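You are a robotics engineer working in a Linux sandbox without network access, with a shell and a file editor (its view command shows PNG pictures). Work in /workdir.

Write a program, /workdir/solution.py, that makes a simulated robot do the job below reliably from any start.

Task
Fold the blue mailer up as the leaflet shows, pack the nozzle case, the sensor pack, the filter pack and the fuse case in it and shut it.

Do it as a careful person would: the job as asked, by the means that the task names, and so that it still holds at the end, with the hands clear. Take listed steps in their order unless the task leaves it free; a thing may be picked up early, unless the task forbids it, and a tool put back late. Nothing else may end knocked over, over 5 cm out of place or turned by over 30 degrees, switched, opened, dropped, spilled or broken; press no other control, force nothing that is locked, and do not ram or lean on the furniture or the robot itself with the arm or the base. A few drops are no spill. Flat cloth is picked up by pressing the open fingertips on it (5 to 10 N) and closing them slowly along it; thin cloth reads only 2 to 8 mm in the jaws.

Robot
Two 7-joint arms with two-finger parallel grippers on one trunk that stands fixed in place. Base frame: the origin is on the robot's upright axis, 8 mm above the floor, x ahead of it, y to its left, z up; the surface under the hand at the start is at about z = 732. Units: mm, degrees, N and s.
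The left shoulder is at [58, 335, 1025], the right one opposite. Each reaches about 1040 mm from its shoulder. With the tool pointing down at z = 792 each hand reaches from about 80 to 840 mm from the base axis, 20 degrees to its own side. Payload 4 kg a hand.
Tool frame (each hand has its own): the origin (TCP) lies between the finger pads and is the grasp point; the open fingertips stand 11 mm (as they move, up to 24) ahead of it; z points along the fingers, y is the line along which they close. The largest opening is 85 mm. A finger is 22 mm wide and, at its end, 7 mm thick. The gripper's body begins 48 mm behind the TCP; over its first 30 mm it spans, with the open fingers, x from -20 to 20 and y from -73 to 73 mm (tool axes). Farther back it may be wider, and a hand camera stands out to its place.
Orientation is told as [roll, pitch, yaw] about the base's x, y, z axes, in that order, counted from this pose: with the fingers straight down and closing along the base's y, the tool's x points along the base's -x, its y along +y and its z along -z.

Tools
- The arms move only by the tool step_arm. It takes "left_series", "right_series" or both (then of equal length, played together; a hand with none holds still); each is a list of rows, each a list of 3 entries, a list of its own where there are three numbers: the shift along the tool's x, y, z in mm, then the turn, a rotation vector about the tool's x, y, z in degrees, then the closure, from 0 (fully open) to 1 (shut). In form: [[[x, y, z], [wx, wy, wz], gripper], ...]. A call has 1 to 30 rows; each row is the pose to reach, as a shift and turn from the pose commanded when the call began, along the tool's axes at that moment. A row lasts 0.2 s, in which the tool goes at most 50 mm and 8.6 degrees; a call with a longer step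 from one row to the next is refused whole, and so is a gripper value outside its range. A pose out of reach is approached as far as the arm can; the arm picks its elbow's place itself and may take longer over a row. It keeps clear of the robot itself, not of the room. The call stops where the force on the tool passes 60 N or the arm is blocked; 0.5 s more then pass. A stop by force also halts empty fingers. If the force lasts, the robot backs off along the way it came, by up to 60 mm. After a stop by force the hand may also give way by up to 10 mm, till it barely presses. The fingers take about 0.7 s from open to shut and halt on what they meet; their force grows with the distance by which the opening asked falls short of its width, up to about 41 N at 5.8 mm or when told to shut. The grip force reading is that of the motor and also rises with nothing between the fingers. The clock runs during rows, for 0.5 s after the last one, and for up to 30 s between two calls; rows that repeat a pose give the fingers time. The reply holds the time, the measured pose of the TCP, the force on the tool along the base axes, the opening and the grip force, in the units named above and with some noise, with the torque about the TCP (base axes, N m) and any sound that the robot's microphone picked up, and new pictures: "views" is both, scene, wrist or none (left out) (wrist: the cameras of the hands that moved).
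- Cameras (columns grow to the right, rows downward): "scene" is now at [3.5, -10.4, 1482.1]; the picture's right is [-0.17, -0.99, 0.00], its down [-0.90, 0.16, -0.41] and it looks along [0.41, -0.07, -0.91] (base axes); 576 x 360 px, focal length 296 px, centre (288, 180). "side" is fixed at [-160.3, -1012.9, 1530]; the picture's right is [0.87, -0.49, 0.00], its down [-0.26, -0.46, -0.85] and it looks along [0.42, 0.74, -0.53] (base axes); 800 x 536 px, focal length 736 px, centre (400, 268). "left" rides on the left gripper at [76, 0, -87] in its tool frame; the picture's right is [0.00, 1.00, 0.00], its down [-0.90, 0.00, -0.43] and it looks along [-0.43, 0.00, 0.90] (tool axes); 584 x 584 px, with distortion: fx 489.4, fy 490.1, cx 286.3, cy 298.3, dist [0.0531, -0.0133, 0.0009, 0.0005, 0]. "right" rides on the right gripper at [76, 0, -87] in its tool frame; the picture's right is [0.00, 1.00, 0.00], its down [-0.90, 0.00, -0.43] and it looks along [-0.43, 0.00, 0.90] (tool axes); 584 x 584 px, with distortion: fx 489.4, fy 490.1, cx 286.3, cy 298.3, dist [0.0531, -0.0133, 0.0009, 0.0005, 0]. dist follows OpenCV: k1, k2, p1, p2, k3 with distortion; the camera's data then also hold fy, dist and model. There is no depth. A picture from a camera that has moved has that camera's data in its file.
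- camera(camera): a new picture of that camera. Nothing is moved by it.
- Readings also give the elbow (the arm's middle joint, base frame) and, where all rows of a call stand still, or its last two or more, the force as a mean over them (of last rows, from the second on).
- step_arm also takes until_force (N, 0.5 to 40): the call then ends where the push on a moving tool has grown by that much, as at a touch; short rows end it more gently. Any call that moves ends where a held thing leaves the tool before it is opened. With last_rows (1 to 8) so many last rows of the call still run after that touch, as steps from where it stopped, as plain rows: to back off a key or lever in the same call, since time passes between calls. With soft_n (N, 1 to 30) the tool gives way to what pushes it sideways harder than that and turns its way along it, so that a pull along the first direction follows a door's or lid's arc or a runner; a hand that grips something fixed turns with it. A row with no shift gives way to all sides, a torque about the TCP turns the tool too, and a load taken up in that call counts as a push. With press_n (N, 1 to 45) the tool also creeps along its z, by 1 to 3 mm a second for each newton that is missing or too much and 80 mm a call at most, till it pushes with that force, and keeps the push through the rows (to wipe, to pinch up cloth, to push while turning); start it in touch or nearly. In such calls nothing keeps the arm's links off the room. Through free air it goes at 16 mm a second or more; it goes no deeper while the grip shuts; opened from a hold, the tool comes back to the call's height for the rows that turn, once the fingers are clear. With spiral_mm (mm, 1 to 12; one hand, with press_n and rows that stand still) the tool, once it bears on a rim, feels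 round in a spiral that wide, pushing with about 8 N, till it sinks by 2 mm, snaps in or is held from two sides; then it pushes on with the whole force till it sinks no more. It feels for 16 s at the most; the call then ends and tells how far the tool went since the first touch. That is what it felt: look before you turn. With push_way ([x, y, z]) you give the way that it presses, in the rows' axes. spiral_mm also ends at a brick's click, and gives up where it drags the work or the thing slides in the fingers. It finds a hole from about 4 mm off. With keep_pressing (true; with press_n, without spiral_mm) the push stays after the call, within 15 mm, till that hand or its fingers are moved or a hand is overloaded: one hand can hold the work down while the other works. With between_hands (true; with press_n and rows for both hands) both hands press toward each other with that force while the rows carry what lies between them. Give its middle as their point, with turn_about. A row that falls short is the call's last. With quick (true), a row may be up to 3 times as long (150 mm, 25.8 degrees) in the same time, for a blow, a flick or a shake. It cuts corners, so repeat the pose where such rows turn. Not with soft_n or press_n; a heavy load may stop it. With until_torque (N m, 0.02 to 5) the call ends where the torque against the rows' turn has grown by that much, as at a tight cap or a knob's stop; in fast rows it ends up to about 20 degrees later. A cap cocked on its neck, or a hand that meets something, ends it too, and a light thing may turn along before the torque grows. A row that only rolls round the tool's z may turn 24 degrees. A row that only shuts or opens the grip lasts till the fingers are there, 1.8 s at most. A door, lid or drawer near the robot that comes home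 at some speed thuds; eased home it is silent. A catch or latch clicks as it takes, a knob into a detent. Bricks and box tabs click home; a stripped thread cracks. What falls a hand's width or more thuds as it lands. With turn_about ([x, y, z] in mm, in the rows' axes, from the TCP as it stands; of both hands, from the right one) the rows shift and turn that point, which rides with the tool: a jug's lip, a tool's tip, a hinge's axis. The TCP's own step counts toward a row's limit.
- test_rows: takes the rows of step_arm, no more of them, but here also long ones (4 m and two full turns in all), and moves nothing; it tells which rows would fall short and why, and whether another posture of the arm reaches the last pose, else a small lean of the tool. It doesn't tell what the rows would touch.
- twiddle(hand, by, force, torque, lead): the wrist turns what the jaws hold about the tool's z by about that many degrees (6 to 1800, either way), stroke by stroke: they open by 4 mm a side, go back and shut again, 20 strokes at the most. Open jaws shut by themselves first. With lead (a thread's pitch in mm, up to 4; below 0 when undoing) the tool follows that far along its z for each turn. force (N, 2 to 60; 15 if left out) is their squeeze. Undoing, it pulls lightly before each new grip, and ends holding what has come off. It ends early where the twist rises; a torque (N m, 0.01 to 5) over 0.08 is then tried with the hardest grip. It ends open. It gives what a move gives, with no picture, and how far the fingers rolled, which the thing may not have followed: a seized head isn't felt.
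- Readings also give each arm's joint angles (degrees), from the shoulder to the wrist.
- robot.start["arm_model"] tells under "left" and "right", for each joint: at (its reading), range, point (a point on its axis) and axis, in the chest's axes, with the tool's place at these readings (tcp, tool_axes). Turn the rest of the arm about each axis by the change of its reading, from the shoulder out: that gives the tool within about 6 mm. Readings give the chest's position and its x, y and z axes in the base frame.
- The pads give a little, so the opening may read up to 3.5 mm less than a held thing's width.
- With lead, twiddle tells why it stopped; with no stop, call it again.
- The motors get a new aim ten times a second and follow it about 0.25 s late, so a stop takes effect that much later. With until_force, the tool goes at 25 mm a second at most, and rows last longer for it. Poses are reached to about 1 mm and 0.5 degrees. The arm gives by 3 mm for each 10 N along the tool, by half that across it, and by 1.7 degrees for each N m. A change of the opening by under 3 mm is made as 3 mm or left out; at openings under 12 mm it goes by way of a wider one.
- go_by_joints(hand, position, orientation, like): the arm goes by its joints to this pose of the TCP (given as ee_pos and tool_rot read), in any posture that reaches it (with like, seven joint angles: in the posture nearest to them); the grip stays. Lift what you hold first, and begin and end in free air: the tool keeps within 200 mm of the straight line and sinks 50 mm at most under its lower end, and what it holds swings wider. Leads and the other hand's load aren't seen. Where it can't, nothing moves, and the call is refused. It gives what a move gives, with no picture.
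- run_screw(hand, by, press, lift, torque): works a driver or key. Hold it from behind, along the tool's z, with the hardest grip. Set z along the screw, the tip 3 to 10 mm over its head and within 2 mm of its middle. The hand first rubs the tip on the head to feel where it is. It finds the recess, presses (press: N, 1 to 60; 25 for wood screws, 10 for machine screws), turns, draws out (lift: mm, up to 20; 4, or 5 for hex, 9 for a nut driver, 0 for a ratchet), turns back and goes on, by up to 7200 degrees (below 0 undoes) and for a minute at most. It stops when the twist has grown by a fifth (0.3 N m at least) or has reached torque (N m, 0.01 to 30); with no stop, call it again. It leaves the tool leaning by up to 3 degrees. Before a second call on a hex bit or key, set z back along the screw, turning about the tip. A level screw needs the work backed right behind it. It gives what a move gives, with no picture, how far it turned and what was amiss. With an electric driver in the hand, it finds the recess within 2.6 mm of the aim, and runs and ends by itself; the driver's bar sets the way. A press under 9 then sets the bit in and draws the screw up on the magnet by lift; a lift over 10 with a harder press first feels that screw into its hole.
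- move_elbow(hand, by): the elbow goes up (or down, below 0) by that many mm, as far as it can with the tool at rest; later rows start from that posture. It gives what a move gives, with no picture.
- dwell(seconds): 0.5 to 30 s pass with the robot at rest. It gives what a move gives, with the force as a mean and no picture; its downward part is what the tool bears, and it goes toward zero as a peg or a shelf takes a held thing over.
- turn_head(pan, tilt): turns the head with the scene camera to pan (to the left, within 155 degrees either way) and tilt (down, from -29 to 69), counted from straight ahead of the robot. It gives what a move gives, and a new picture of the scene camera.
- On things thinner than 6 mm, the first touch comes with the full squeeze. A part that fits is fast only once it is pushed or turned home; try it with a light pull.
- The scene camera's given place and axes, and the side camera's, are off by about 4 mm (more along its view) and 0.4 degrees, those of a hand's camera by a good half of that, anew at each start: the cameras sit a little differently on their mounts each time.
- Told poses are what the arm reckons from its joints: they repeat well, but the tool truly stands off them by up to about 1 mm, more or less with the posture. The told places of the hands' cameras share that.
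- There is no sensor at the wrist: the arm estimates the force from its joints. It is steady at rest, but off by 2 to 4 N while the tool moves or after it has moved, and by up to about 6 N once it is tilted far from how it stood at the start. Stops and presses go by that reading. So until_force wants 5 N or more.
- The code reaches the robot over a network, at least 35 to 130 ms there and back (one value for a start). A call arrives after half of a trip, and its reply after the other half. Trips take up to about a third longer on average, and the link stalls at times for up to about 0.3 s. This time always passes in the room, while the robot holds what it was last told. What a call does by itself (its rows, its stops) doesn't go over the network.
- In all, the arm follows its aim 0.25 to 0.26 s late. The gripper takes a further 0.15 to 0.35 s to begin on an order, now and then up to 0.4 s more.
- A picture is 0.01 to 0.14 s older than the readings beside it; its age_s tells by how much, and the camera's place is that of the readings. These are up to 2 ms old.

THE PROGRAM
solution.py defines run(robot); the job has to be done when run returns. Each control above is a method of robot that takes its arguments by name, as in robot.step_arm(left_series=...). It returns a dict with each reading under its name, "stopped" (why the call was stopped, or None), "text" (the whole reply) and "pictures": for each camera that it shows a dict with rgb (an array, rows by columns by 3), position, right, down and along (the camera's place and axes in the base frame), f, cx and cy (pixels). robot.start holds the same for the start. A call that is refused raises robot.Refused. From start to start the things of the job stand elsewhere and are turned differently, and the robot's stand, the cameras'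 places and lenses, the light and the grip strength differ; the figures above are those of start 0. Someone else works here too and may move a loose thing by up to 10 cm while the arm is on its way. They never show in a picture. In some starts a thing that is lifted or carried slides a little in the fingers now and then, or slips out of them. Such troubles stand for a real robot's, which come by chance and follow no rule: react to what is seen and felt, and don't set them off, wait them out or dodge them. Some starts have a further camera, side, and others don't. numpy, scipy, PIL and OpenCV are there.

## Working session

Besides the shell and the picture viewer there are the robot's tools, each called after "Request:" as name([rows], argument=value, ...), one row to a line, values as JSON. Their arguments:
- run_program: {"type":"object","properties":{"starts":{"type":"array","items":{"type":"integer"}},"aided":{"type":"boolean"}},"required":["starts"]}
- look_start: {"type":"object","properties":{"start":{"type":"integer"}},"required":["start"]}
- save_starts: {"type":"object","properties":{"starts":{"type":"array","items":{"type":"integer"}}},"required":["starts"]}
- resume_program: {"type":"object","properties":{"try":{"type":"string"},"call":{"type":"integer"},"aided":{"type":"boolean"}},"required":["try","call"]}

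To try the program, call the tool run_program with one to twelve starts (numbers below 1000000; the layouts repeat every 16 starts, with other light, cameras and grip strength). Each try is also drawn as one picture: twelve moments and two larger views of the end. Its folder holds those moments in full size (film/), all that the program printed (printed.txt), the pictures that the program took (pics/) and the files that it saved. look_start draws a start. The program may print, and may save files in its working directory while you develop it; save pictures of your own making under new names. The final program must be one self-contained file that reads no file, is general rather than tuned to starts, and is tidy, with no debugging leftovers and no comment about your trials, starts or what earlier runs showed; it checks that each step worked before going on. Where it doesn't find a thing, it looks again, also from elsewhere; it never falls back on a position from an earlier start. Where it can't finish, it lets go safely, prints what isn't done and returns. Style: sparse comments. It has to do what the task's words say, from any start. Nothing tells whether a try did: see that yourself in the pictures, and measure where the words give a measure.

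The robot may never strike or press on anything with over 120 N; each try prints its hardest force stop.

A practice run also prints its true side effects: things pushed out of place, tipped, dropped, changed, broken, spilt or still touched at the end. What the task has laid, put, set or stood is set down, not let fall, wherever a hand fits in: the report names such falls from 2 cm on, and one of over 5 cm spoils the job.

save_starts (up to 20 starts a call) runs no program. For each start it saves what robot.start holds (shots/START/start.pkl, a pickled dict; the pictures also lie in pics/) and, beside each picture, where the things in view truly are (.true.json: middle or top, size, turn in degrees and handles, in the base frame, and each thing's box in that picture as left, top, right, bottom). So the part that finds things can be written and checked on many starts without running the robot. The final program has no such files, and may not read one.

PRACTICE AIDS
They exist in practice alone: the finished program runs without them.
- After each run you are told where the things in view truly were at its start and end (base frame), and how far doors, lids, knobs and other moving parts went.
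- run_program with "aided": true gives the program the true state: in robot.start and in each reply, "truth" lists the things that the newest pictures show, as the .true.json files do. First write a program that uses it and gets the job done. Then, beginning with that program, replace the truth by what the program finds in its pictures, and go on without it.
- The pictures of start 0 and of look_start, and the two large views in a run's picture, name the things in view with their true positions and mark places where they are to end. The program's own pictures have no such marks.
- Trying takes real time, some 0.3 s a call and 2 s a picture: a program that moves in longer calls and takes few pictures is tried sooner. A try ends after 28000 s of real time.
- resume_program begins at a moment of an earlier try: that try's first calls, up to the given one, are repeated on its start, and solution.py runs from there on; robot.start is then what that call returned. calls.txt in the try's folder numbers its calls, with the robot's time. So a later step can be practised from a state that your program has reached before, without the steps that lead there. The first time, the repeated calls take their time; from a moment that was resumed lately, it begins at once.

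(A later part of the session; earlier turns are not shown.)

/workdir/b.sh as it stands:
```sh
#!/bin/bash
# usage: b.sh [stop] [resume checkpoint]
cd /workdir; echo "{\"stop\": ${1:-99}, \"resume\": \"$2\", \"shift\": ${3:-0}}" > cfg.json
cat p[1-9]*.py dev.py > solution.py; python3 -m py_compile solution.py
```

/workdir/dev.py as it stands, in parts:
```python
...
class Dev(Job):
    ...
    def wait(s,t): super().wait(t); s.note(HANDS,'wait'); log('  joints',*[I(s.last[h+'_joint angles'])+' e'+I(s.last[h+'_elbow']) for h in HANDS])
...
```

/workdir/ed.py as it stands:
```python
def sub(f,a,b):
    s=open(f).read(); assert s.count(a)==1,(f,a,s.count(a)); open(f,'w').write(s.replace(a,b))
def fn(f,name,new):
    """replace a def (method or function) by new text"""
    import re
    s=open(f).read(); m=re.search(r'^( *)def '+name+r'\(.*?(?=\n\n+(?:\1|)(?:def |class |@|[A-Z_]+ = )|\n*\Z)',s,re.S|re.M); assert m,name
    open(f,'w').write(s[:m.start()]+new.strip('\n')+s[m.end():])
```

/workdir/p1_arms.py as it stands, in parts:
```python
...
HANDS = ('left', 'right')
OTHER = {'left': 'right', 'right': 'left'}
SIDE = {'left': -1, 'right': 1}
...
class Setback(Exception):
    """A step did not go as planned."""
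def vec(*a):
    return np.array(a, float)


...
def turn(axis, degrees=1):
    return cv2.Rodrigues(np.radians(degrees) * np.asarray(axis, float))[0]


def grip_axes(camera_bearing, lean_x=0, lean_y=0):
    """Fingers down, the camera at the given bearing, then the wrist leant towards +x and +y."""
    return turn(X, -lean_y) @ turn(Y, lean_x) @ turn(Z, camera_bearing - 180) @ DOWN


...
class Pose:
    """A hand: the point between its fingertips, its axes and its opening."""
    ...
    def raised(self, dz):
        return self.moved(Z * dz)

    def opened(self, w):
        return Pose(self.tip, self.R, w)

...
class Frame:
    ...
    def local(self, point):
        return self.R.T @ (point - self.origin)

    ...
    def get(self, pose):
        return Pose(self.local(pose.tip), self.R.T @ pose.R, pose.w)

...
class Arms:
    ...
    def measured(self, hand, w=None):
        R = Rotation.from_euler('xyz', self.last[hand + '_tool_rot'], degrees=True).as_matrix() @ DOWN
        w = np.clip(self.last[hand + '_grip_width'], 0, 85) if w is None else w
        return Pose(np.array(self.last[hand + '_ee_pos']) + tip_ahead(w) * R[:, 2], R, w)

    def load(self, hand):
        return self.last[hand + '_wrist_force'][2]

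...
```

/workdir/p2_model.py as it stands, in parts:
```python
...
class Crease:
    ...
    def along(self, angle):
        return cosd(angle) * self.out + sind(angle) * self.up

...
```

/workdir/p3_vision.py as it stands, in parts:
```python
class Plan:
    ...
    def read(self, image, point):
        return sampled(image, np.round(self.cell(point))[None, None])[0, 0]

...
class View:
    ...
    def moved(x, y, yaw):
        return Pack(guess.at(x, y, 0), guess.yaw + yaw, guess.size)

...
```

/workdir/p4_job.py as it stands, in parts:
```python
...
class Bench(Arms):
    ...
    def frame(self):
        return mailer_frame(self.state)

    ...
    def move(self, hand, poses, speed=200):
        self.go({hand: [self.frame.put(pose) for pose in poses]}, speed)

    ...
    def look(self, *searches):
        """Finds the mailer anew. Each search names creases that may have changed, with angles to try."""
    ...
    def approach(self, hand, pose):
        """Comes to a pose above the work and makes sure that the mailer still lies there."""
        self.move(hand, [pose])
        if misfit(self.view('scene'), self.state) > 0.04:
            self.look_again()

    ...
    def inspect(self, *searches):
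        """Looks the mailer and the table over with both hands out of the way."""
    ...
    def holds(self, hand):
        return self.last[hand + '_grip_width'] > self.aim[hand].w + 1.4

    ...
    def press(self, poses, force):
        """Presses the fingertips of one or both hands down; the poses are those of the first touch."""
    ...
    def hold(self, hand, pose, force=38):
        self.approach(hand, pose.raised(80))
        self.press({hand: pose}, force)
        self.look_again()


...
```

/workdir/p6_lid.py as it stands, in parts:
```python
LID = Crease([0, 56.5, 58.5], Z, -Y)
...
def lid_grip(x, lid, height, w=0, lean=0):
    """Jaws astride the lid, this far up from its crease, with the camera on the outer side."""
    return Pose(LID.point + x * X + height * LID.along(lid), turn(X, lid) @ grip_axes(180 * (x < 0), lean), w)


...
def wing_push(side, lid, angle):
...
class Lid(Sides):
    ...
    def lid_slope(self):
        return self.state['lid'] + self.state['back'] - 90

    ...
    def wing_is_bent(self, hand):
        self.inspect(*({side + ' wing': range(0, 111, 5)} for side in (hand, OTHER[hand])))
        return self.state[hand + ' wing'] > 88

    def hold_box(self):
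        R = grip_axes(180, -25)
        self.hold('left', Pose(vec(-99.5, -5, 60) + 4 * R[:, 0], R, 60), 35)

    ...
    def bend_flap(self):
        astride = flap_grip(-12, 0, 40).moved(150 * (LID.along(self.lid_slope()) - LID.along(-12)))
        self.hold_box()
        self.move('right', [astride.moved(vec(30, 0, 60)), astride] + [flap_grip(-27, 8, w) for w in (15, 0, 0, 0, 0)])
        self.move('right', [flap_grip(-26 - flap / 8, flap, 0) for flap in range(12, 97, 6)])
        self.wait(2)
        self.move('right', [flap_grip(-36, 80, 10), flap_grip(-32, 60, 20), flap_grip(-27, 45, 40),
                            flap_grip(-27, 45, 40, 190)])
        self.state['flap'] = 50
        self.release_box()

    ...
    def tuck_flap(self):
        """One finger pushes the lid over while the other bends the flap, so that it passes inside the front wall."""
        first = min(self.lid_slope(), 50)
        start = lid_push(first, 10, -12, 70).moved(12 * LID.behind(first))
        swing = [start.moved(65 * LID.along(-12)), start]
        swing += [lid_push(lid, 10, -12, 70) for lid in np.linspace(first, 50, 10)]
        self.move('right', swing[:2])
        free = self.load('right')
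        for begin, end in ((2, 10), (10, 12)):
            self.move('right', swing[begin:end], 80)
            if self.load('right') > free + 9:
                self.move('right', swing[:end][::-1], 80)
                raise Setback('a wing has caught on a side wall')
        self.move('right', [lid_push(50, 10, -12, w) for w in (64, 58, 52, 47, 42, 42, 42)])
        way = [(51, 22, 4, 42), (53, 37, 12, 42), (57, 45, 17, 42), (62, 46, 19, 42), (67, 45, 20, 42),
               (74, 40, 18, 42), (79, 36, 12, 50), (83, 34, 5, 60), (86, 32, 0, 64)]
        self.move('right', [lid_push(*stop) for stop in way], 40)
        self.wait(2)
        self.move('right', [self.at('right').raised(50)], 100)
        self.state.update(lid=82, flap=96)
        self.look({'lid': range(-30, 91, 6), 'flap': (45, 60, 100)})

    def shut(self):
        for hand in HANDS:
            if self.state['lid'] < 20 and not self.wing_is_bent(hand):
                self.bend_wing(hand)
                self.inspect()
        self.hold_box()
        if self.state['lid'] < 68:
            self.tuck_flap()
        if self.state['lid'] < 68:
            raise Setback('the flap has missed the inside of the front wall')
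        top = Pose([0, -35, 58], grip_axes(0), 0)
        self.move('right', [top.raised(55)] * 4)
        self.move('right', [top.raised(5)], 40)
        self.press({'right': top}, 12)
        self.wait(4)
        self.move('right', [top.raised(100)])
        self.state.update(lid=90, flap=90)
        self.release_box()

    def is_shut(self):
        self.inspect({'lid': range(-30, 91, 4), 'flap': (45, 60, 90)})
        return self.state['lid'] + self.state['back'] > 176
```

```bash
cd /workdir && grep -v "joints\|~~.*\(case\|pack\)" runs/088_start107/log.txt | cut -c1-230 | sed -n 12,120p
```

```text
52 t768 press:6 |l -102.0,-4.1,56.5 w61.2 F-2,-3,26 M0,-0 y0 back=89 front=90 Lbe=90 Lfe=90 Li=88 Lw=99 Lo=90 Lt=92 lid=-13 Rw=77
53 t769 press:6 |l -101.9,-3.9,56.3 w61.6 F-2,-3,33 M0,-0 y0 back=89 front=90 Lbe=90 Lfe=90 Li=88 Lw=99 Lo=90 Lt=92 lid=-13 Rw=77
  LOOK 56 450.1,-0.1,731.5 -89.5 err -0.1,-0.1,0.1 0.5 mis 0.073,0.021,0.093 front=92/90 back=89/89 lid=-12/-13 flap=45/40 Lo=90/90 Lt=90/92 Li=90/88 Lfe=90/90 Lbe=90/90 Lw=101/99 Ro=90/90 Rt=90/93 Ri=90/87 Rfe=90/90 Rbe=90/0 Rw=8
57 t772 tuck_flap:6 |r 0.4,57.9,160.0 w70.4 F-2,1,1 M-0,-0 y1 front=90 Lbe=90 Lfe=90 Li=88 Lw=99 Lo=90 Lt=92 lid=-13 Rw=77 flap=40
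58 t774 tuck_flap:9 |r 0.7,-30.5,151.2 w71.5 F-3,8,7 M1,-1 y-0 front=90 Lbe=90 Lfe=90 Li=88 Lw=99 Lo=90 Lt=92 lid=29 Rw=77 flap=40
    ~~ 59 blue mailer 449,-1,733 -> 419,-5,733 tilt 0
    >> 59 stopped in row 2 (left hand): the held thing left the tool; the commanded pose is now the measured one
    ~~ 60 blue mailer 419,-5,733 -> 405,-6,733 tilt 0
    >> 60 stopped in row 1 (right hand): the held thing left the tool; the commanded pose is now the measured one
61 t778 play:13 |r -0.8,-50.4,137.7 w75.2 F2,1,14 M6,-45 y-13 front=90 Lbe=90 Lfe=90 Li=88 Lw=99 Lo=90 Lt=92 lid=21 Rw=77 flap=51
61 t778 play:13 |r -0.8,-50.4,137.7 w75.2 F2,1,14 M6,-45 y-13 front=90 Lbe=90 Lfe=90 Li=88 Lw=99 Lo=90 Lt=92 lid=21 Rw=77 flap=51
61 t778 tuck_flap:9 |r -0.8,-50.4,137.7 w75.2 F2,1,14 M6,-45 y-13 front=90 Lbe=90 Lfe=90 Li=88 Lw=99 Lo=90 Lt=92 lid=21 Rw=77 flap=51
    >> 62 stopped in row 6 (right hand): the held thing left the tool; the commanded pose is now the measured one
63 t782 play:13 |r -0.1,71.7,223.5 w70.4 F-1,-1,-1 M8,-37 y-12 back=89 front=90 Lbe=90 Lfe=90 Li=88 Lw=99 Lo=90 Lt=91 lid=-3 flap=39
63 t782 tuck_flap:11 |r -0.1,71.7,223.5 w70.4 F-1,-1,-1 M8,-37 y-12 back=89 front=90 Lbe=90 Lfe=90 Li=88 Lw=99 Lo=90 Lt=91 lid=-3 flap=39
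!! Setback: a wing has caught on a side wall
64 t784 withdraw:10 |r -0.4,72.7,230.3 w70.4 F-1,1,-1 M8,-37 y-12 back=89 front=90 Lbe=90 Lfe=90 Li=88 Lw=99 Lo=90 Lt=91 lid=-3 flap=39
65 t787 withdraw:10 |l -128.8,-4.1,145.7 w60.1 F-0,2,0 M8,-37 y-12 back=89 Lbe=90 Lfe=90 Li=88 Lw=99 Lo=90 Lt=91 lid=-3 Rw=78 flap=39
66 t789 stand_by:2 |l -161.1,-8.0,230.0 w84.7 F-1,2,2 |r 158.3,-10.9,230.1 w85.0 F-0,1,0 M8,-37 y-12 Lw=99 Lo=90 Lt=91 lid=-3 Rbe=90 Ri=85 Rw=78 Ro=90 Rt=95 flap=39
  LOOK 69 412.5,-8.2,731.5 -101.7 err -0.2,0.4,0.1 -0.3 mis 0.089,0.088,0.080 front=92/90 back=89/89 lid=-3/-3 flap=97/39 Lo=90/90 Lt=90/91 Li=90/88 Lfe=90/90 Lbe=90/90 Lw=101/99 Ro=90/90 Rt=90/95 Ri=90/85 Rfe=90/90 Rbe=90/90 Rw=8
70 t797 stand_by:2 |l -143.3,-40.3,230.6 w84.7 F-1,2,1 |r 168.6,24.9,229.9 w85.0 F-0,3,0 M-0,0 y-0 Lfe=90 Li=88 Lw=99 Lo=90 Lt=91 lid=-3 Rw=78 Ro=90 Rt=95 flap=39
  LOOK 73 413.1,-8.2,731.5 -101.8 err -0.1,-0.2,0.1 -0.2 mis 0.083,0.075,0.134 front=92/90 back=89/89 lid=-3/-3 flap=110/39 Lo=90/90 Lt=90/91 Li=90/88 Lfe=90/90 Lbe=90/90 Lw=102/99 Ro=90/90 Rt=90/95 Ri=90/85 Rfe=90/90 Rbe=90/90 Rw
WING left True
74 t799 stand_by:2 |l -143.9,-39.8,230.6 w84.7 F-1,1,1 |r 168.6,25.9,229.9 w85.0 F-1,0,-0 M-0,-0 y-0 Lfe=90 Li=88 Lw=99 Lo=90 Lt=91 lid=-3 Rw=78 Ro=90 Rt=95 flap=39
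  LOOK 77 413.1,-8.5,731.5 -101.7 err -0.5,-0.2,0.1 -0.3 mis 0.093,0.074,0.121 front=92/90 back=89/89 lid=-3/-3 flap=117/39 Lo=90/90 Lt=90/91 Li=90/88 Lfe=90/90 Lbe=90/90 Lw=102/99 Ro=90/90 Rt=90/95 Ri=90/85 Rfe=90/90 Rbe=90/90 Rw
WING right False
78 t802 bend_wing:5 |r 200.8,96.5,220.8 w0.0 F-1,-2,1 M-0,-0 y-0 Lbe=90 Lfe=90 Li=88 Lw=99 Lo=90 Lt=91 lid=-3 Rw=78 Rt=95 flap=39
79 t804 approach:2 |l -21.7,72.5,240.9 w55.7 F-0,1,-0 M-0,-0 y-0 back=89 Lbe=90 Li=88 Lw=99 Lt=91 lid=-3 Rbe=90 Rw=78 Rt=95 flap=39
  LOOK 83 412.6,-7.7,731.5 -101.7 err 0.2,0.4,0.1 -0.3 mis 0.092,0.107,0.032 front=92/90 back=88/89 lid=-1/-3 flap=117/39 Lo=90/90 Lt=90/91 Li=90/88 Lfe=90/90 Lbe=90/90 Lw=102/99 Ro=90/90 Rt=90/95 Ri=90/85 Rfe=90/90 Rbe=90/90 Rw=7
84 t807 bend_wing:7 |l -22.4,68.0,159.9 w0.0 F-3,2,8 M0,0 y-0 back=90 Lbe=90 Li=88 Lw=99 Lo=90 Lt=91 Rw=78 Rt=95 flap=50
!! Setback: the fingers have missed the lid
85 t808 withdraw:10 |r 202.4,98.0,229.1 w0.0 F-0,1,-1 M0,0 y-0 back=90 Lbe=90 Li=88 Lw=99 Lo=90 Lt=91 Rw=78 Rt=95 flap=50
86 t811 withdraw:10 |l -22.4,75.3,229.4 w0.0 F-0,1,-1 M0,0 y-0 back=90 Lbe=90 Li=88 Lw=99 Lo=90 Lt=91 Rw=78 Rt=95 flap=50
87 t814 stand_by:2 |l -143.4,-39.7,230.3 w85.0 F-1,2,-1 |r 169.5,25.5,229.7 w84.7 F-1,1,1 M0,0 y-0 Li=88 Lw=99 Lo=90 Lt=91 Ri=85 Rw=78 Ro=90 Rt=95 flap=50
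  LOOK 90 413.2,-8.4,731.5 -101.7 err -0.3,-0.2,0.1 -0.3 mis 0.103,0.093,0.067 front=92/90 back=90/90 flap=46/50 Lo=90/90 Lt=90/91 Li=90/88 Lfe=90/90 Lbe=90/90 Lw=102/99 Ro=90/90 Rt=90/95 Ri=90/85 Rfe=90/90 Rbe=90/90 Rw=79/78 5.0s
91 t820 stand_by:2 |l -144.1,-39.3,230.1 w85.0 F-1,2,0 |r 169.8,24.9,229.9 w84.7 F-1,0,2 M-0,-0 y-0 Lfe=90 Li=88 Lw=99 Lo=90 Lt=91 Rw=78 Ro=90 Rt=95 flap=50
  LOOK 94 413.1,-8.3,731.5 -101.7 err -0.3,-0.2,0.1 -0.3 mis 0.103,0.092,0.066 front=92/90 back=90/90 flap=46/50 Lo=90/90 Lt=90/91 Li=90/88 Lfe=90/90 Lbe=90/90 Lw=110/99 Ro=90/90 Rt=90/95 Ri=90/85 Rfe=90/90 Rbe=90/90 Rw=80/78 3.7s
WING left True
95 t825 stand_by:2 |l -144.1,-39.2,230.0 w85.0 F-1,2,0 |r 169.7,24.9,230.0 w84.7 F-1,0,2 M-0,-0 y-0 Lfe=90 Li=88 Lw=99 Lo=90 Lt=91 Rw=78 Ro=90 Rt=95 flap=50
  LOOK 98 413.1,-8.4,731.5 -101.7 err -0.3,-0.2,0.1 -0.3 mis 0.101,0.092,0.067 front=92/90 back=90/90 flap=46/50 Lo=90/90 Lt=90/91 Li=90/88 Lfe=90/90 Lbe=90/90 Lw=110/99 Ro=90/90 Rt=90/95 Ri=90/85 Rfe=90/90 Rbe=90/90 Rw=79/78 3.6s
WING right False
99 t832 bend_wing:5 |r 201.7,93.0,221.9 w0.0 F-0,-2,3 M-0,-0 y-0 Lbe=90 Lfe=90 Li=88 Lw=99 Lo=90 Lt=91 Rw=78 Rt=95 flap=50
100 t833 approach:2 |l -21.4,63.0,240.7 w54.8 F-1,2,1 M-0,-0 y-0 back=90 Lbe=90 Li=88 Lw=99 Lo=90 Lt=91 Rw=78 Rt=95 flap=50
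  LOOK 104 412.8,-7.6,731.5 -101.7 err 0.4,0.3,0.1 -0.3 mis 0.103,0.052,0.009 front=92/90 back=90/90 flap=49/50 Lo=90/90 Lt=90/91 Li=90/88 Lfe=90/90 Lbe=90/90 Lw=110/99 Ro=90/90 Rt=90/95 Ri=90/85 Rfe=90/90 Rbe=90/90 Rw=79/78 0.5s
    ~~ 105 blue mailer 413,-8,733 -> 415,-8,745 tilt 12
105 t837 bend_wing:7 |l -22.2,63.0,160.2 w11.7 F-3,2,10 M-0,2 y-0 TILT12 back=90 Lbe=90 Li=88 Lw=99 Lo=90 Lt=91 lid=14 Rw=78 Rt=94 flap=117
  LOOK 108 414.2,-8.3,731.5 -101.7 err -0.5,0.7,12.1 -0.3 mis 0.102,0.092,0.050 front=91/90 back=89/90 lid=-1/14 flap=49/117 Lo=90/90 Lt=90/91 Li=90/88 Lfe=90/90 Lbe=90/90 Lw=110/99 Ro=90/90 Rt=90/94 Ri=90/85 Rfe=90/90 Rbe=90/90 R
109 t839 bend_wing:12 |r 111.7,83.5,121.1 w0.0 F1,-0,1 M0,1 y-0 TILT13 back=89 Lw=99 Lt=91 lid=15 Rfe=90 Ri=86 Rw=78 Ro=90 Rt=94 flap=117
    ~~ 110 blue mailer 415,-9,746 -> 434,3,748 tilt 15
110 t842 bend_wing:13 |r 67.9,33.8,118.7 w0.0 F22,-10,2 M-15,17 y2 TILT15 front=90 Lw=99 Lt=91 lid=24 Rfe=90 Ri=86 Rw=109 Ro=90 Rt=94 flap=116
111 t846 wait |l -39.9,69.4,159.1 w9.9 F-21,9,7 |r 67.8,33.7,118.6 w0.0 F21,-10,1 M-15,18 y2 TILT15 front=90 Lw=99 Lt=91 lid=24 Rfe=90 Ri=86 Rw=109 Ro=90 Rt=94 flap=116
    ~~ 112 blue mailer 435,3,748 -> 439,-12,733 tilt 0
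112 t849 bend_wing:15 |r 188.8,35.7,223.4 w0.0 F-1,0,1 M-1,25 y-0 back=89 Lbe=90 Li=88 Lw=99 Lo=90 Lt=91 lid=11 Rw=110 Rt=94 flap=116
113 t851 bend_wing:17 |l -22.3,62.9,241.0 w55.7 F-3,2,0 M-2,26 y-0 back=90 Li=88 Lw=99 Lt=91 lid=4 Ri=86 Rw=97 Ro=90 Rt=94 flap=69
114 t854 stand_by:2 |l -143.7,-40.1,230.6 w85.0 F-1,2,1 |r 169.1,25.5,230.0 w84.7 F1,0,1 M-2,26 y-0 Lfe=90 Lw=99 Lo=90 Lt=91 lid=4 Ri=86 Rw=97 Ro=90 Rt=94 flap=69
  LOOK 117 439.1,-12.8,731.5 -102.1 err -1.0,0.7,0.1 0.1 mis 0.082,0.118,0.068 front=92/90 back=90/90 lid=4/4 flap=64/69 Lo=90/90 Lt=90/91 Li=90/88 Lfe=90/90 Lbe=90/90 Lw=110/99 Ro=90/90 Rt=90/94 Ri=90/86 Rfe=90/90 Rbe=90/90 Rw=88
118 t856 approach:2 |l -102.4,-4.3,138.1 w60.1 F-2,1,-1 M-1,1 y0 front=90 Lbe=90 Lfe=90 Li=88 Lw=99 Lo=90 Lt=91 lid=4 Rw=97 flap=69
  LOOK 122 439.3,-12.8,731.5 -102.1 err -0.9,0.6,0.1 0.1 mis 0.077,0.067,0.066 front=92/90 back=90/90 lid=4/4 flap=64/69 Lo=90/90 Lt=90/91 Li=90/88 Lfe=90/90 Lbe=90/90 Lw=110/99 Ro=90/90 Rt=90/94 Ri=90/86 Rfe=90/90 Rbe=90/90 Rw=88
123 t858 press:2 |l -103.3,-5.0,62.8 w60.1 F-2,3,0 M-1,1 y0 back=90 front=90 Lbe=90 Lfe=90 Li=88 Lw=99 Lo=90 Lt=91 lid=4 flap=69
124 t860 press:6 |l -102.4,-4.5,56.7 w61.2 F-2,-1,26 M-1,1 y0 back=90 front=90 Lbe=90 Lfe=90 Li=88 Lw=99 Lo=90 Lt=91 lid=4 flap=69
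125 t861 press:6 |l -102.4,-4.1,56.5 w62.0 F-2,-1,31 M-1,1 y0 back=90 front=90 Lbe=90 Lfe=90 Li=88 Lw=99 Lo=90 Lt=91 lid=4 flap=69
126 t862 press:6 |l -102.4,-3.9,56.5 w62.5 F-3,-1,35 M-1,1 y0 back=90 front=90 Lbe=90 Lfe=90 Li=88 Lw=99 Lo=90 Lt=91 lid=4 flap=69
  LOOK 129 439.5,-12.8,731.5 -102.3 err -0.9,0.3,0.1 0.3 mis 0.080,0.019,0.068 front=92/90 back=90/90 lid=5/4 flap=63/69 Lo=90/90 Lt=90/91 Li=90/88 Lfe=90/90 Lbe=90/90 Lw=110/99 Ro=90/90 Rt=90/94 Ri=90/86 Rfe=90/90 Rbe=90/90 Rw=88
130 t864 tuck_flap:6 |r -0.6,27.7,166.1 w70.0 F-2,2,-1 M-1,0 y0 front=90 Lbe=90 Lfe=90 Li=88 Lw=99 Lo=90 Lt=91 lid=4 Rw=97 flap=69
131 t866 tuck_flap:9 |r -0.2,-40.4,143.5 w70.0 F-1,1,3 M-1,0 y0 front=90 Lbe=90 Lfe=90 Li=88 Lw=99 Lo=90 Lt=91 lid=37 Rw=97 flap=69
132 t868 tuck_flap:9 |r -0.2,-53.1,130.9 w70.0 F-2,3,2 M-1,0 y0 front=90 Lbe=90 Lfe=90 Li=88 Lw=99 Lo=90 Lt=91 lid=48 Rw=97 flap=69
133 t869 tuck_flap:13 |r -0.4,-39.7,128.9 w42.0 F-1,-1,1 M-1,0 y0 front=90 Lbe=90 Lfe=90 Li=88 Lw=99 Lo=90 Lt=91 lid=47 Rw=97 flap=69
134 t873 tuck_flap:16 |r 0.0,-48.7,70.5 w65.1 F1,6,10 M-1,0 y0 front=90 Lbe=90 Lfe=90 Li=88 Lw=99 Lo=90 Lt=91 lid=79 Rw=96 flap=98
135 t876 wait |l -102.4,-4.1,56.4 w62.0 F-3,-1,35 |r -0.1,-48.8,70.4 w65.1 F1,6,9 M-1,0 y0 front=90 Lbe=90 Lfe=90 Li=88 Lw=99 Lo=90 Lt=91 lid=79 Rw=97 flap=98
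136 t877 tuck_flap:18 |r 0.0,-53.2,115.8 w64.0 F-2,-1,-2 M-1,0 y0 front=90 Lbe=90 Lfe=90 Li=88 Lw=99 Lo=90 Lt=91 lid=79 Rw=97 flap=99
  LOOK 139 439.8,-12.9,731.5 -102.2 err -0.9,0.0,0.1 0.2 mis 0.006,0.000,0.002 front=92/90 back=92/91 lid=78/79 flap=97/99 Lo=90/90 Lt=90/91 Li=90/88 Lfe=90/90 Lbe=90/90 Lw=110/99 Ro=90/90 Rt=90/94 Ri=90/86 Rfe=90/90 Rbe=90/90 Rw=
140 t879 shut:11 |r -0.2,-34.9,113.7 w0.0 F-4,-0,1 M-1,0 y0 back=91 front=90 Lfe=90 Li=88 Lw=99 Lo=90 Lt=91 lid=79 Rw=97 Rt=94 flap=99
141 t881 shut:12 |r -0.3,-35.5,73.8 w0.0 F4,-4,22 M-1,0 y0 back=91 front=90 Lfe=90 Li=88 Lw=99 Lo=90 Lt=91 lid=80 Rw=97 Rt=94 flap=98
142 t882 press:2 |r -0.4,-35.2,73.7 w0.0 F4,-4,22 M-1,0 y0 back=91 front=90 Lfe=90 Li=88 Lw=99 Lo=90 Lt=91 lid=80 Rw=97 Rt=94 flap=98
143 t883 press:6 |r -0.4,-35.2,73.0 w0.0 F8,-6,40 M-1,0 y0 back=91 front=90 Lfe=90 Li=88 Lw=99 Lo=90 Lt=91 lid=81 Rw=97 Rt=94 flap=97
144 t887 wait |l -102.5,-4.2,56.4 w62.0 F-3,-0,34 |r -0.3,-34.5,72.6 w0.0 F8,-5,38 M-1,0 y0 back=90 front=90 Lfe=90 Li=88 Lw=99 Lo=90 Lt=91 lid=82 Rw=100 Rt=94 flap=96
145 t889 shut:15 |r -0.2,-35.1,158.4 w0.0 F-1,-0,-1 M-1,0 y0 back=90 front=90 Lfe=90 Li=88 Lw=99 Lo=90 Lt=91 lid=81 Rw=97 Rt=94 flap=96
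146 t890 release_box:2 |l -102.7,-3.9,126.6 w62.5 F-1,1,-0 M-1,0 y0 back=90 front=90 Lfe=90 Li=88 Lw=99 Lo=90 Lt=91 lid=81 Rw=97 Rt=94 flap=96
147 t892 stand_by:2 |l -142.5,-40.8,230.3 w85.0 F-1,2,0 |r 169.8,27.1,229.9 w85.0 F-1,-2,1 M-1,0 y0 Lfe=90 Li=88 Lw=99 Lo=90 Lt=91 lid=81 Ri=86 Rw=97 Ro=90 Rt=94 flap=96
  LOOK 150 439.7,-12.7,731.5 -102.1 err -0.8,0.1,0.1 0.1 mis 0.004,0.004,0.001 front=91/90 back=90/90 lid=80/81 flap=95/96 Lo=90/90 Lt=90/91 Li=90/88 Lfe=90/90 Lbe=90/90 Lw=110/99 Ro=90/90 Rt=90/94 Ri=90/86 Rfe=90/90 Rbe=90/90 Rw=
151 t895 approach:2 |l -103.3,-4.5,138.9 w60.1 F-2,2,-0 M-1,0 y0 back=90 front=90 Lfe=90 Li=88 Lw=99 Lo=90 Lt=91 lid=81 Rw=97 Rt=94 flap=96
153 t896 press:2 |l -102.7,-4.6,63.1 w60.1 F-3,1,-0 M-1,0 y0 back=90 front=90 Lfe=90 Li=88 Lw=99 Lo=90 Lt=91 lid=81 Rw=97 Rt=94 flap=96
154 t898 press:6 |l -102.5,-3.7,56.3 w52.4 F-4,-1,26 M0,1 y0 back=90 front=90 Lfe=90 Li=88 Lw=99 Lo=90 Lt=91 lid=81 Rw=96 Rt=94 flap=96
155 t899 press:6 |l -102.7,-3.3,55.7 w61.2 F-5,-2,28 M0,1 y0 back=90 front=90 Lfe=90 Li=88 Lw=99 Lo=90 Lt=91 lid=81 Rw=96 Rt=94 flap=97
156 t900 press:6 |l -102.6,-3.4,55.5 w62.5 F-6,-3,34 M0,1 y0 back=90 front=90 Lfe=90 Li=88 Lw=99 Lo=90 Lt=91 lid=81 Rw=96 Rt=94 flap=97
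  LOOK 159 440.7,-13.8,731.5 -102.7 err -0.8,0.1,0.1 0.7 mis 0.004,0.002,0.002 front=91/90 back=90/90 lid=80/81 flap=95/97 Lo=90/90 Lt=90/91 Li=90/88 Lfe=90/90 Lbe=90/90 Lw=110/99 Ro=90/90 Rt=90/94 Ri=90/86 Rfe=90/90 Rbe=90/90 Rw=
160 t903 shut:11 |r 0.4,-34.9,113.2 w0.0 F-1,1,2 M-1,0 y1 back=90 front=90 Li=88 Lw=99 Lo=90 Lt=91 lid=81 Ri=86 Rw=96 Rt=94 flap=97
161 t905 shut:12 |r -0.2,-36.1,69.5 w0.0 F1,-3,16 M-1,0 y1 back=90 front=90 Li=88 Lw=99 Lo=90 Lt=91 lid=84 Ri=86 Rw=96 Rt=94 flap=94
162 t906 press:2 |r -0.2,-36.1,69.5 w0.0 F1,-3,16 M-1,0 y1 back=90 front=90 Li=88 Lw=99 Lo=90 Lt=91 lid=84 Ri=86 Rw=96 Rt=94 flap=94
163 t907 press:6 |r -0.2,-35.1,69.0 w0.0 F6,-4,34 M-1,0 y1 back=89 front=90 Li=88 Lw=99 Lo=90 Lt=91 lid=85 Ri=86 Rw=96 Rt=94 flap=93
164 t911 wait |l -103.4,-5.8,55.3 w62.5 F-6,-3,33 |r -0.2,-34.8,69.0 w0.0 F5,-3,34 M-1,0 y1 back=89 front=90 Li=88 Lw=99 Lo=90 Lt=91 lid=86 Ri=86 Rw=96 Rt=94 flap=93
165 t913 shut:15 |r 0.1,-35.6,159.1 w0.0 F-1,0,0 M-1,0 y1 back=89 front=90 Li=88 Lw=99 Lo=90 Lt=91 lid=85 Ri=86 Rw=96 Rt=94 flap=94
166 t914 release_box:2 |l -103.3,-5.9,125.5 w62.7 F-2,2,-1 M-1,0 y1 back=90 front=90 Li=88 Lw=99 Lo=90 Lt=91 lid=84 Ri=86 Rw=96 Rt=94 flap=94
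167 t916 stand_by:2 |l -141.9,-42.0,230.9 w85.0 F-2,1,-0 |r 170.1,28.4,229.9 w85.0 F-2,-1,1 M-1,0 y1 front=90 Li=88 Lw=99 Lo=90 Lt=91 lid=84 Ri=86 Rw=96 Ro=90 Rt=94 flap=94
  LOOK 170 440.7,-13.6,731.5 -102.5 err -0.6,0.2,0.1 0.5 mis 0.003,0.003,0.001 front=91/90 back=90/90 lid=84/84 flap=92/94 Lo=90/90 Lt=90/91 Li=90/88 Lfe=90/90 Lbe=90/90 Lw=110/99 Ro=90/90 Rt=90/94 Ri=90/86 Rfe=90/90 Rbe=90/90 Rw=
171 t918 approach:2 |l -103.2,-5.5,138.5 w60.5 F-2,1,-1 M-1,0 y0 back=90 front=90 Li=88 Lw=99 Lo=90 Lt=91 lid=84 Rw=96 Ro=90 Rt=94 flap=94
173 t919 press:2 |l -102.9,-5.1,62.9 w60.5 F-2,2,-1 M-1,0 y0 back=90 front=90 Li=88 Lw=99 Lo=90 Lt=91 lid=84 Ri=86 Rw=96 Rt=94 flap=94
174 t921 press:6 |l -102.5,-3.7,56.3 w52.8 F-5,-4,26 M0,1 y-1 back=90 front=90 Li=88 Lw=99 Lo=90 Lt=91 lid=84 Ri=86 Rw=96 Rt=94 flap=94
175 t923 press:6 |l -103.1,-2.9,56.1 w52.8 F-4,-2,31 M0,1 y-1 back=90 front=90 Li=88 Lw=99 Lo=90 Lt=91 lid=84 Ri=86 Rw=96 Rt=94 flap=94
  LOOK 178 441.4,-14.2,731.5 -103.0 err -0.3,0.6,0.1 -0.0 mis 0.005,0.002,0.001 front=91/90 back=91/90 lid=84/84 flap=92/94 Lo=90/90 Lt=90/91 Li=90/88 Lfe=90/90 Lbe=90/90 Lw=110/99 Ro=90/90 Rt=90/94 Ri=90/86 Rfe=90/90 Rbe=90/90 Rw
179 t925 shut:11 |r -0.1,-35.6,113.7 w0.0 F-2,0,2 M-0,1 y-0 back=90 front=90 Li=88 Lw=99 Lo=90 Lt=91 lid=84 Ri=86 Rw=96 Rt=94 flap=94
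180 t927 shut:12 |r 0.0,-35.1,69.2 w0.0 F1,-0,13 M1,1 y-0 back=90 front=90 Li=88 Lw=99 Lo=90 Lt=91 lid=85 Ri=86 Rw=96 Rt=94 flap=94
181 t929 press:2 |r 0.1,-35.1,69.2 w0.0 F1,-0,13 M1,1 y-0 back=90 front=90 Li=88 Lw=98 Lo=90 Lt=91 lid=85 Ri=86 Rw=96 Rt=94 flap=94
182 t930 press:6 |r 0.1,-34.6,68.8 w0.0 F6,-3,32 M1,1 y-0 back=89 front=90 Li=88 Lw=98 Lo=90 Lt=91 lid=85 Ri=86 Rw=96 Rt=94 flap=94
183 t934 wait |l -105.3,-3.4,51.0 w62.7 F-6,2,18 |r -0.2,-34.2,68.9 w0.0 F6,-2,32 M1,1 y-0 back=89 front=90 Li=88 Lw=98 Lo=90 Lt=91 lid=86 Ri=86 Rw=96 Rt=94 flap=93
184 t935 shut:15 |r -0.0,-35.0,158.0 w0.0 F-1,-0,-2 M1,1 y-0 back=89 front=90 Li=88 Lw=98 Lo=90 Lt=91 lid=85 Ri=86 Rw=96 Rt=94 flap=94
185 t937 release_box:2 |l -105.5,-3.7,121.4 w62.7 F-2,2,-2 M2,1 y-0 back=89 front=90 Li=88 Lw=98 Lo=90 Lt=91 lid=85 Ri=86 Rw=96 Ro=90 Rt=94 flap=94
186 t940 stand_by:2 |l -141.9,-42.9,230.4 w85.0 F-0,1,1 |r 169.4,29.0,230.4 w85.0 F-1,-0,2 M2,1 y-0 back=89 front=90 Li=88 Lw=98 Lo=90 Lt=91 lid=85 Ri=86 Rw=96 Ro=90 Rt=94 flap=94
  LOOK 189 441.6,-16.0,731.5 -103.1 err -0.1,0.4,0.1 0.1 mis 0.004,0.005,0.004 front=91/90 back=90/89 lid=90/85 flap=90/94 Lo=90/90 Lt=90/91 Li=90/88 Lfe=90/90 Lbe=90/90 Lw=110/98 Ro=90/90 Rt=90/94 Ri=90/86 Rfe=90/90 Rbe=90/90 Rw=
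```

View /workdir/runs/088_start107/film.png

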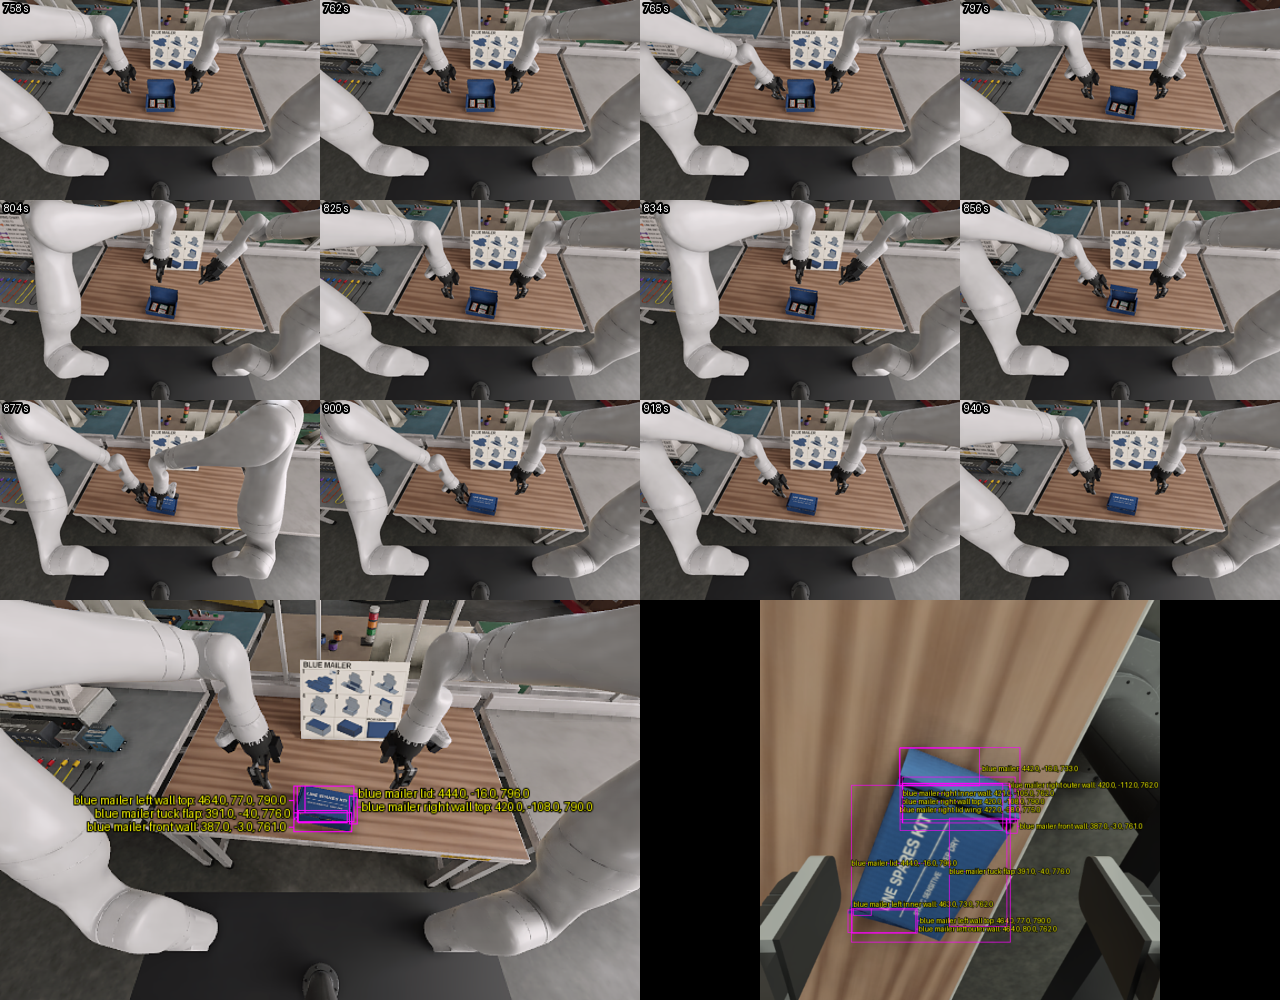

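```bash
cd /workdir && for d in runs/07[4-9]*; do grep -A4 "shut:[0-9]* |r" $d/log.txt | grep "wait" | tail -1 | cut -c1-200; done; cat > /tmp/e.py <<'EOF'
import sys; sys.path.insert(0,'/workdir')
from ed import *
fn('p6_lid.py','bend_wing','''
    def push_wing(self, hand, fold):
        side, lid = SIDE[hand], self.lid_slope()
        start = wing_push(side, lid, -25)
        self.move(hand, [start.moved(vec(90 * side, 10, 100)), start.moved(50 * side * X), start])
        self.move(hand, [wing_push(side, lid, a) for a in range(-20, fold + 1, 15)], 80)
        self.wait(3)
        self.move(hand, [wing_push(side, lid, a) for a in range(fold - 10, 44, -15)]
                  + [wing_push(side, lid, 45).moved(vec(70 * side, 0, 100))])
        self.state[hand + ' wing'] = 88

    def bend_wing(self, hand):
        side, other, lid = SIDE[hand], OTHER[hand], self.lid_slope()
        grip, to_lid = lid_grip(-22 * side, -12, 98), LID.along(lid) - LID.along(-12)
        astride, half, grip = grip.moved(160 * to_lid).opened(55), grip.moved(115 * to_lid), grip.moved(70 * to_lid)
        above = Pose(astride.tip + 85 * LID.along(-12), turn(X, 12) @ grip.R, 55)
        self.move(hand, [wing_push(side, lid, -25).moved(vec(90 * side, 10, 100))])
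        self.approach(other, above)
        self.move(other, [astride, half.opened(30), grip.opened(10), grip, grip, grip])
        if not self.holds(other):
            raise Setback('the fingers have missed the lid')
        self.look({'lid': range(-36, -7, 4), 'flap': (0, 10)})
        self.push_wing(hand, 160)
        self.move(other, [grip.opened(20)] * 3 + [half.opened(55), above])
''')
fn('p6_lid.py','hold_box','''
    def hold_box(self, hand):
        side = SIDE[hand]
        R = grip_axes(90 - 90 * side, 25 * side)
        self.hold(hand, Pose(vec(99.5 * side, -5, 60) + 4 * R[:, 0], R, 60), 35)
''')
fn('p6_lid.py','release_box','''
    def release_box(self, hand):
        free = self.frame.get(self.measured(hand))
        self.move(hand, [free.raised(3), free.raised(70)], 100)
''')
s=open('p6_lid.py').read().replace("self.hold_box()","self.hold_box('left')").replace("self.release_box()","self.release_box('left')"); open('p6_lid.py','w').write(s)
sub('p6_lid.py','''        free = self.load('right')
        for begin, end in ((2, 10), (10, 12)):
            self.move('right', swing[begin:end], 80)
            if self.load('right') > free + 9:
''','''        free = vec(*self.last['right_wrist_force'])
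        for begin, end in ((2, 10), (10, 11), (11, 12)):
            self.move('right', swing[begin:end], 80)
            if np.linalg.norm(self.last['right_wrist_force'] - free) > 8:
''')
fn('p6_lid.py','shut','''
    def shut(self):
        for hand in HANDS:
            if self.state['lid'] < 20 and not self.wing_is_bent(hand):
                self.hold_box(OTHER[hand])
                self.push_wing(hand, 130)
                self.release_box(OTHER[hand])
                self.inspect()
        self.hold_box('left')
        if self.state['lid'] < 68:
            self.tuck_flap()
        if self.state['lid'] < 68:
            raise Setback('the flap has missed the inside of the front wall')
        top = Pose([0, -35, 58], grip_axes(0), 0)
        self.move('right', [top.raised(55)] * 4)
        self.move('right', [top.raised(5)], 40)
        self.press({'right': top}, 12)
        self.wait(4)
        gap = self.frame.local(self.measured('right').tip)[2] - top.tip[2]
        self.move('right', [top.raised(100)])
        self.state.update(lid=min(91.5 - 0.6 * gap, 90), flap=90)
        self.release_box('left')
''')
EOF
python3 /tmp/e.py && python3 lint.py | grep -v "unused local"; ./b.sh 99 runs/086_start107/cp1.pkl
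```

```text
470 t702 wait |l -102.8,-4.5,56.8 w61.7 F-1,-3,32 |r 0.0,-35.5,55.9 w0.0 F1,-1,10 M-1,0 y1 front=89 Lbe=90 Lfe=90 Li=87 Lw=89 Lo=90 Lt=92 lid=91 Rw=95 flap=88
458 t722 wait |l -103.2,-4.0,55.8 w64.8 F1,-4,33 |r -0.5,-35.3,55.3 w0.0 F3,-3,11 M-0,0 y0 front=89 Lbe=90 Lfe=90 Li=88 Lw=94 Lo=90 Lt=91 lid=92 Rw=95 flap=88
496 t761 wait |l -102.5,-4.2,56.9 w62.1 F-5,-3,32 |r 0.6,-35.4,56.0 w0.0 F-0,-1,14 M-0,-0 y-1 front=89 Lbe=90 Lfe=90 Li=87 Lw=93 Lo=90 Lt=92 lid=92 Rw=96 flap=88
473 t734 wait |l -102.7,-3.7,56.3 w64.8 F-4,-5,32 |r -0.2,-34.9,55.7 w0.0 F2,-2,13 M-1,0 y-0 front=89 Lbe=90 Lfe=90 Li=88 Lw=96 Lo=90 Lt=92 lid=91 Rw=97 flap=88
440 t691 wait |l -102.4,-4.3,56.7 w64.5 F-1,-3,32 |r 0.2,-35.6,55.4 w0.0 F1,-2,12 M-0,0 y-0 front=89 Lbe=90 Lfe=90 Li=88 Lw=89 Lo=90 Lt=91 lid=92 Rt=93 flap=88
449 t682 wait |l -101.1,-5.0,57.1 w63.5 F-0,-4,33 |r 0.3,-33.4,56.3 w0.0 F2,-2,10 M-0,0 y-1 front=89 Lbe=90 Lfe=90 Li=94 Lw=92 Lo=90 Lt=85 lid=91 Rw=96 flap=88
493 t750 wait |l -102.6,-4.4,56.6 w62.0 F-2,-2,31 |r -0.3,-34.7,56.1 w0.0 F2,-2,15 M-1,-2 y0 back=91 front=89 Lbe=90 Lfe=90 Li=87 Lw=92 Lo=90 Lt=92 lid=92 Rw=92 flap=88
617 t989 wait |l -103.0,-5.4,55.3 w62.4 F-4,-4,33 |r -0.7,-34.9,56.0 w0.0 F1,-0,11 M-1,-1 y-0 front=89 Lbe=91 Lfe=91 Li=88 Lw=93 Lo=90 Lt=91 lid=92 Rw=93 flap=88
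unused globals set()
undefined self. set()
unused attrs set()
long 0 lines 1616
```

Request:
resume_program(try="081_start107", call=491, aided=true)

```text
start 107: the program ran to its end; ended at 854 s after 94 calls; force stops 0; side effects: none; picture: runs/089_start107/film.png
truly, at the start (base frame, mm): blue mailer middle [450.0, -12.0, 733.0], turned -85.0 degrees; nozzle case middle [554.0, 310.0, 740.0], turned 117.0 degrees; blue mailer inside top [454.0, -12.0, 735.0], turned -85.0 degrees; sensor pack middle [669.0, 152.0, 740.0], turned 82.0 degrees; filter pack middle [373.0, -278.0, 740.0], turned 125.0 degrees; fuse case middle [466.0, -384.0, 740.0], turned 49.0 degrees; blue mailer right inner wall middle [466.0, -202.0, 733.0], turned to 0.0 degrees (shut 90.0, open 0.0); blue mailer right wall top middle [464.0, -171.0, 733.0], turned to 0.0 degrees (shut 90.0, open 0.0); blue mailer right outer wall middle [461.0, -139.0, 733.0], turned to -0.0 degrees (shut 90.0, open 0.0); blue mailer right back ear middle [544.0, -124.0, 733.0], turned to 0.0 degrees (shut 90.0, open 0.0); blue mailer right front ear middle [377.0, -139.0, 733.0], turned to -0.0 degrees (shut 90.0, open 0.0); blue mailer left inner wall middle [433.0, 177.0, 733.0], turned to 0.0 degrees (shut 90.0, open 0.0); blue mailer left wall top middle [436.0, 146.0, 733.0], turned to 0.0 degrees (shut 90.0, open 0.0); blue mailer left back ear middle [522.0, 114.0, 733.0], turned to 0.0 degrees (shut 90.0, open 0.0); blue mailer right lid wing middle [628.0, -105.0, 733.0], turned to 0.0 degrees (shut 90.0, open 0.0); blue mailer left outer wall middle [438.0, 114.0, 733.0], turned to -0.0 degrees (shut 90.0, open 0.0)
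truly, at the end (base frame, mm): blue mailer middle [452.0, -3.0, 733.0], turned -89.0 degrees; nozzle case middle [455.0, 55.0, 743.0], turned 0.0 degrees; blue mailer inside top [456.0, -3.0, 735.0], turned -89.0 degrees; filter pack middle [474.0, -7.0, 743.0], turned -89.0 degrees; fuse case middle [433.0, -7.0, 743.0], turned -90.0 degrees; blue mailer right wall top middle [453.0, -98.0, 790.0], turned to 93.8 degrees (shut 90.0, open 0.0); blue mailer left wall top middle [451.0, 92.0, 790.0], turned to 91.5 degrees (shut 90.0, open 0.0); blue mailer right lid wing middle [454.0, -89.0, 767.0], turned to 93.9 degrees (shut 90.0, open 0.0); blue mailer right outer wall middle [453.0, -102.0, 762.0], turned to 89.5 degrees (shut 90.0, open 0.0); blue mailer left lid wing middle [452.0, 81.0, 767.0], turned to 98.6 degrees (shut 90.0, open 0.0); blue mailer left outer wall middle [451.0, 95.0, 762.0], turned to 89.5 degrees (shut 90.0, open 0.0); blue mailer right inner wall middle [453.0, -95.0, 762.0], turned to 85.5 degrees (shut 90.0, open 0.0); blue mailer left inner wall middle [451.0, 88.0, 762.0], turned to 87.8 degrees (shut 90.0, open 0.0); blue mailer lid middle [453.0, -3.0, 788.0], turned to 91.5 degrees (shut 90.0, open 0.0); blue mailer front wall middle [395.0, -4.0, 761.0], turned to 89.4 degrees (shut 90.0, open 0.0); blue mailer tuck flap middle [398.0, -4.0, 760.0], turned to 88.0 degrees (shut 90.0, open 0.0)
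truly, parts that move: blue mailer right inner wall turns from 90 (shut) to 0 (open) degrees: 0 at the start, 0 to 86.6 on the way, 85.5 at the end; blue mailer right wall top turns from 90 (shut) to 0 (open) degrees: 0 at the start, 0 to 95 on the way, 93.8 at the end; blue mailer right outer wall turns from 90 (shut) to 0 (open) degrees: -0 at the start, -0 to 89.6 on the way, 89.5 at the end; blue mailer right back ear turns from 90 (shut) to 0 (open) degrees: 0 at the start, 0 to 89.5 on the way, 89.5 at the end; blue mailer right front ear turns from 90 (shut) to 0 (open) degrees: -0 at the start, -0 to 89.5 on the way, 89.5 at the end; blue mailer left inner wall turns from 90 (shut) to 0 (open) degrees: 0 at the start, 0 to 87.8 on the way, 87.8 at the end; blue mailer left wall top turns from 90 (shut) to 0 (open) degrees: 0 at the start, 0 to 91.6 on the way, 91.5 at the end; blue mailer left back ear turns from 90 (shut) to 0 (open) degrees: 0 at the start, 0 to 91 on the way, 90.7 at the end
Setback: a wing has caught on a side wall
True
```

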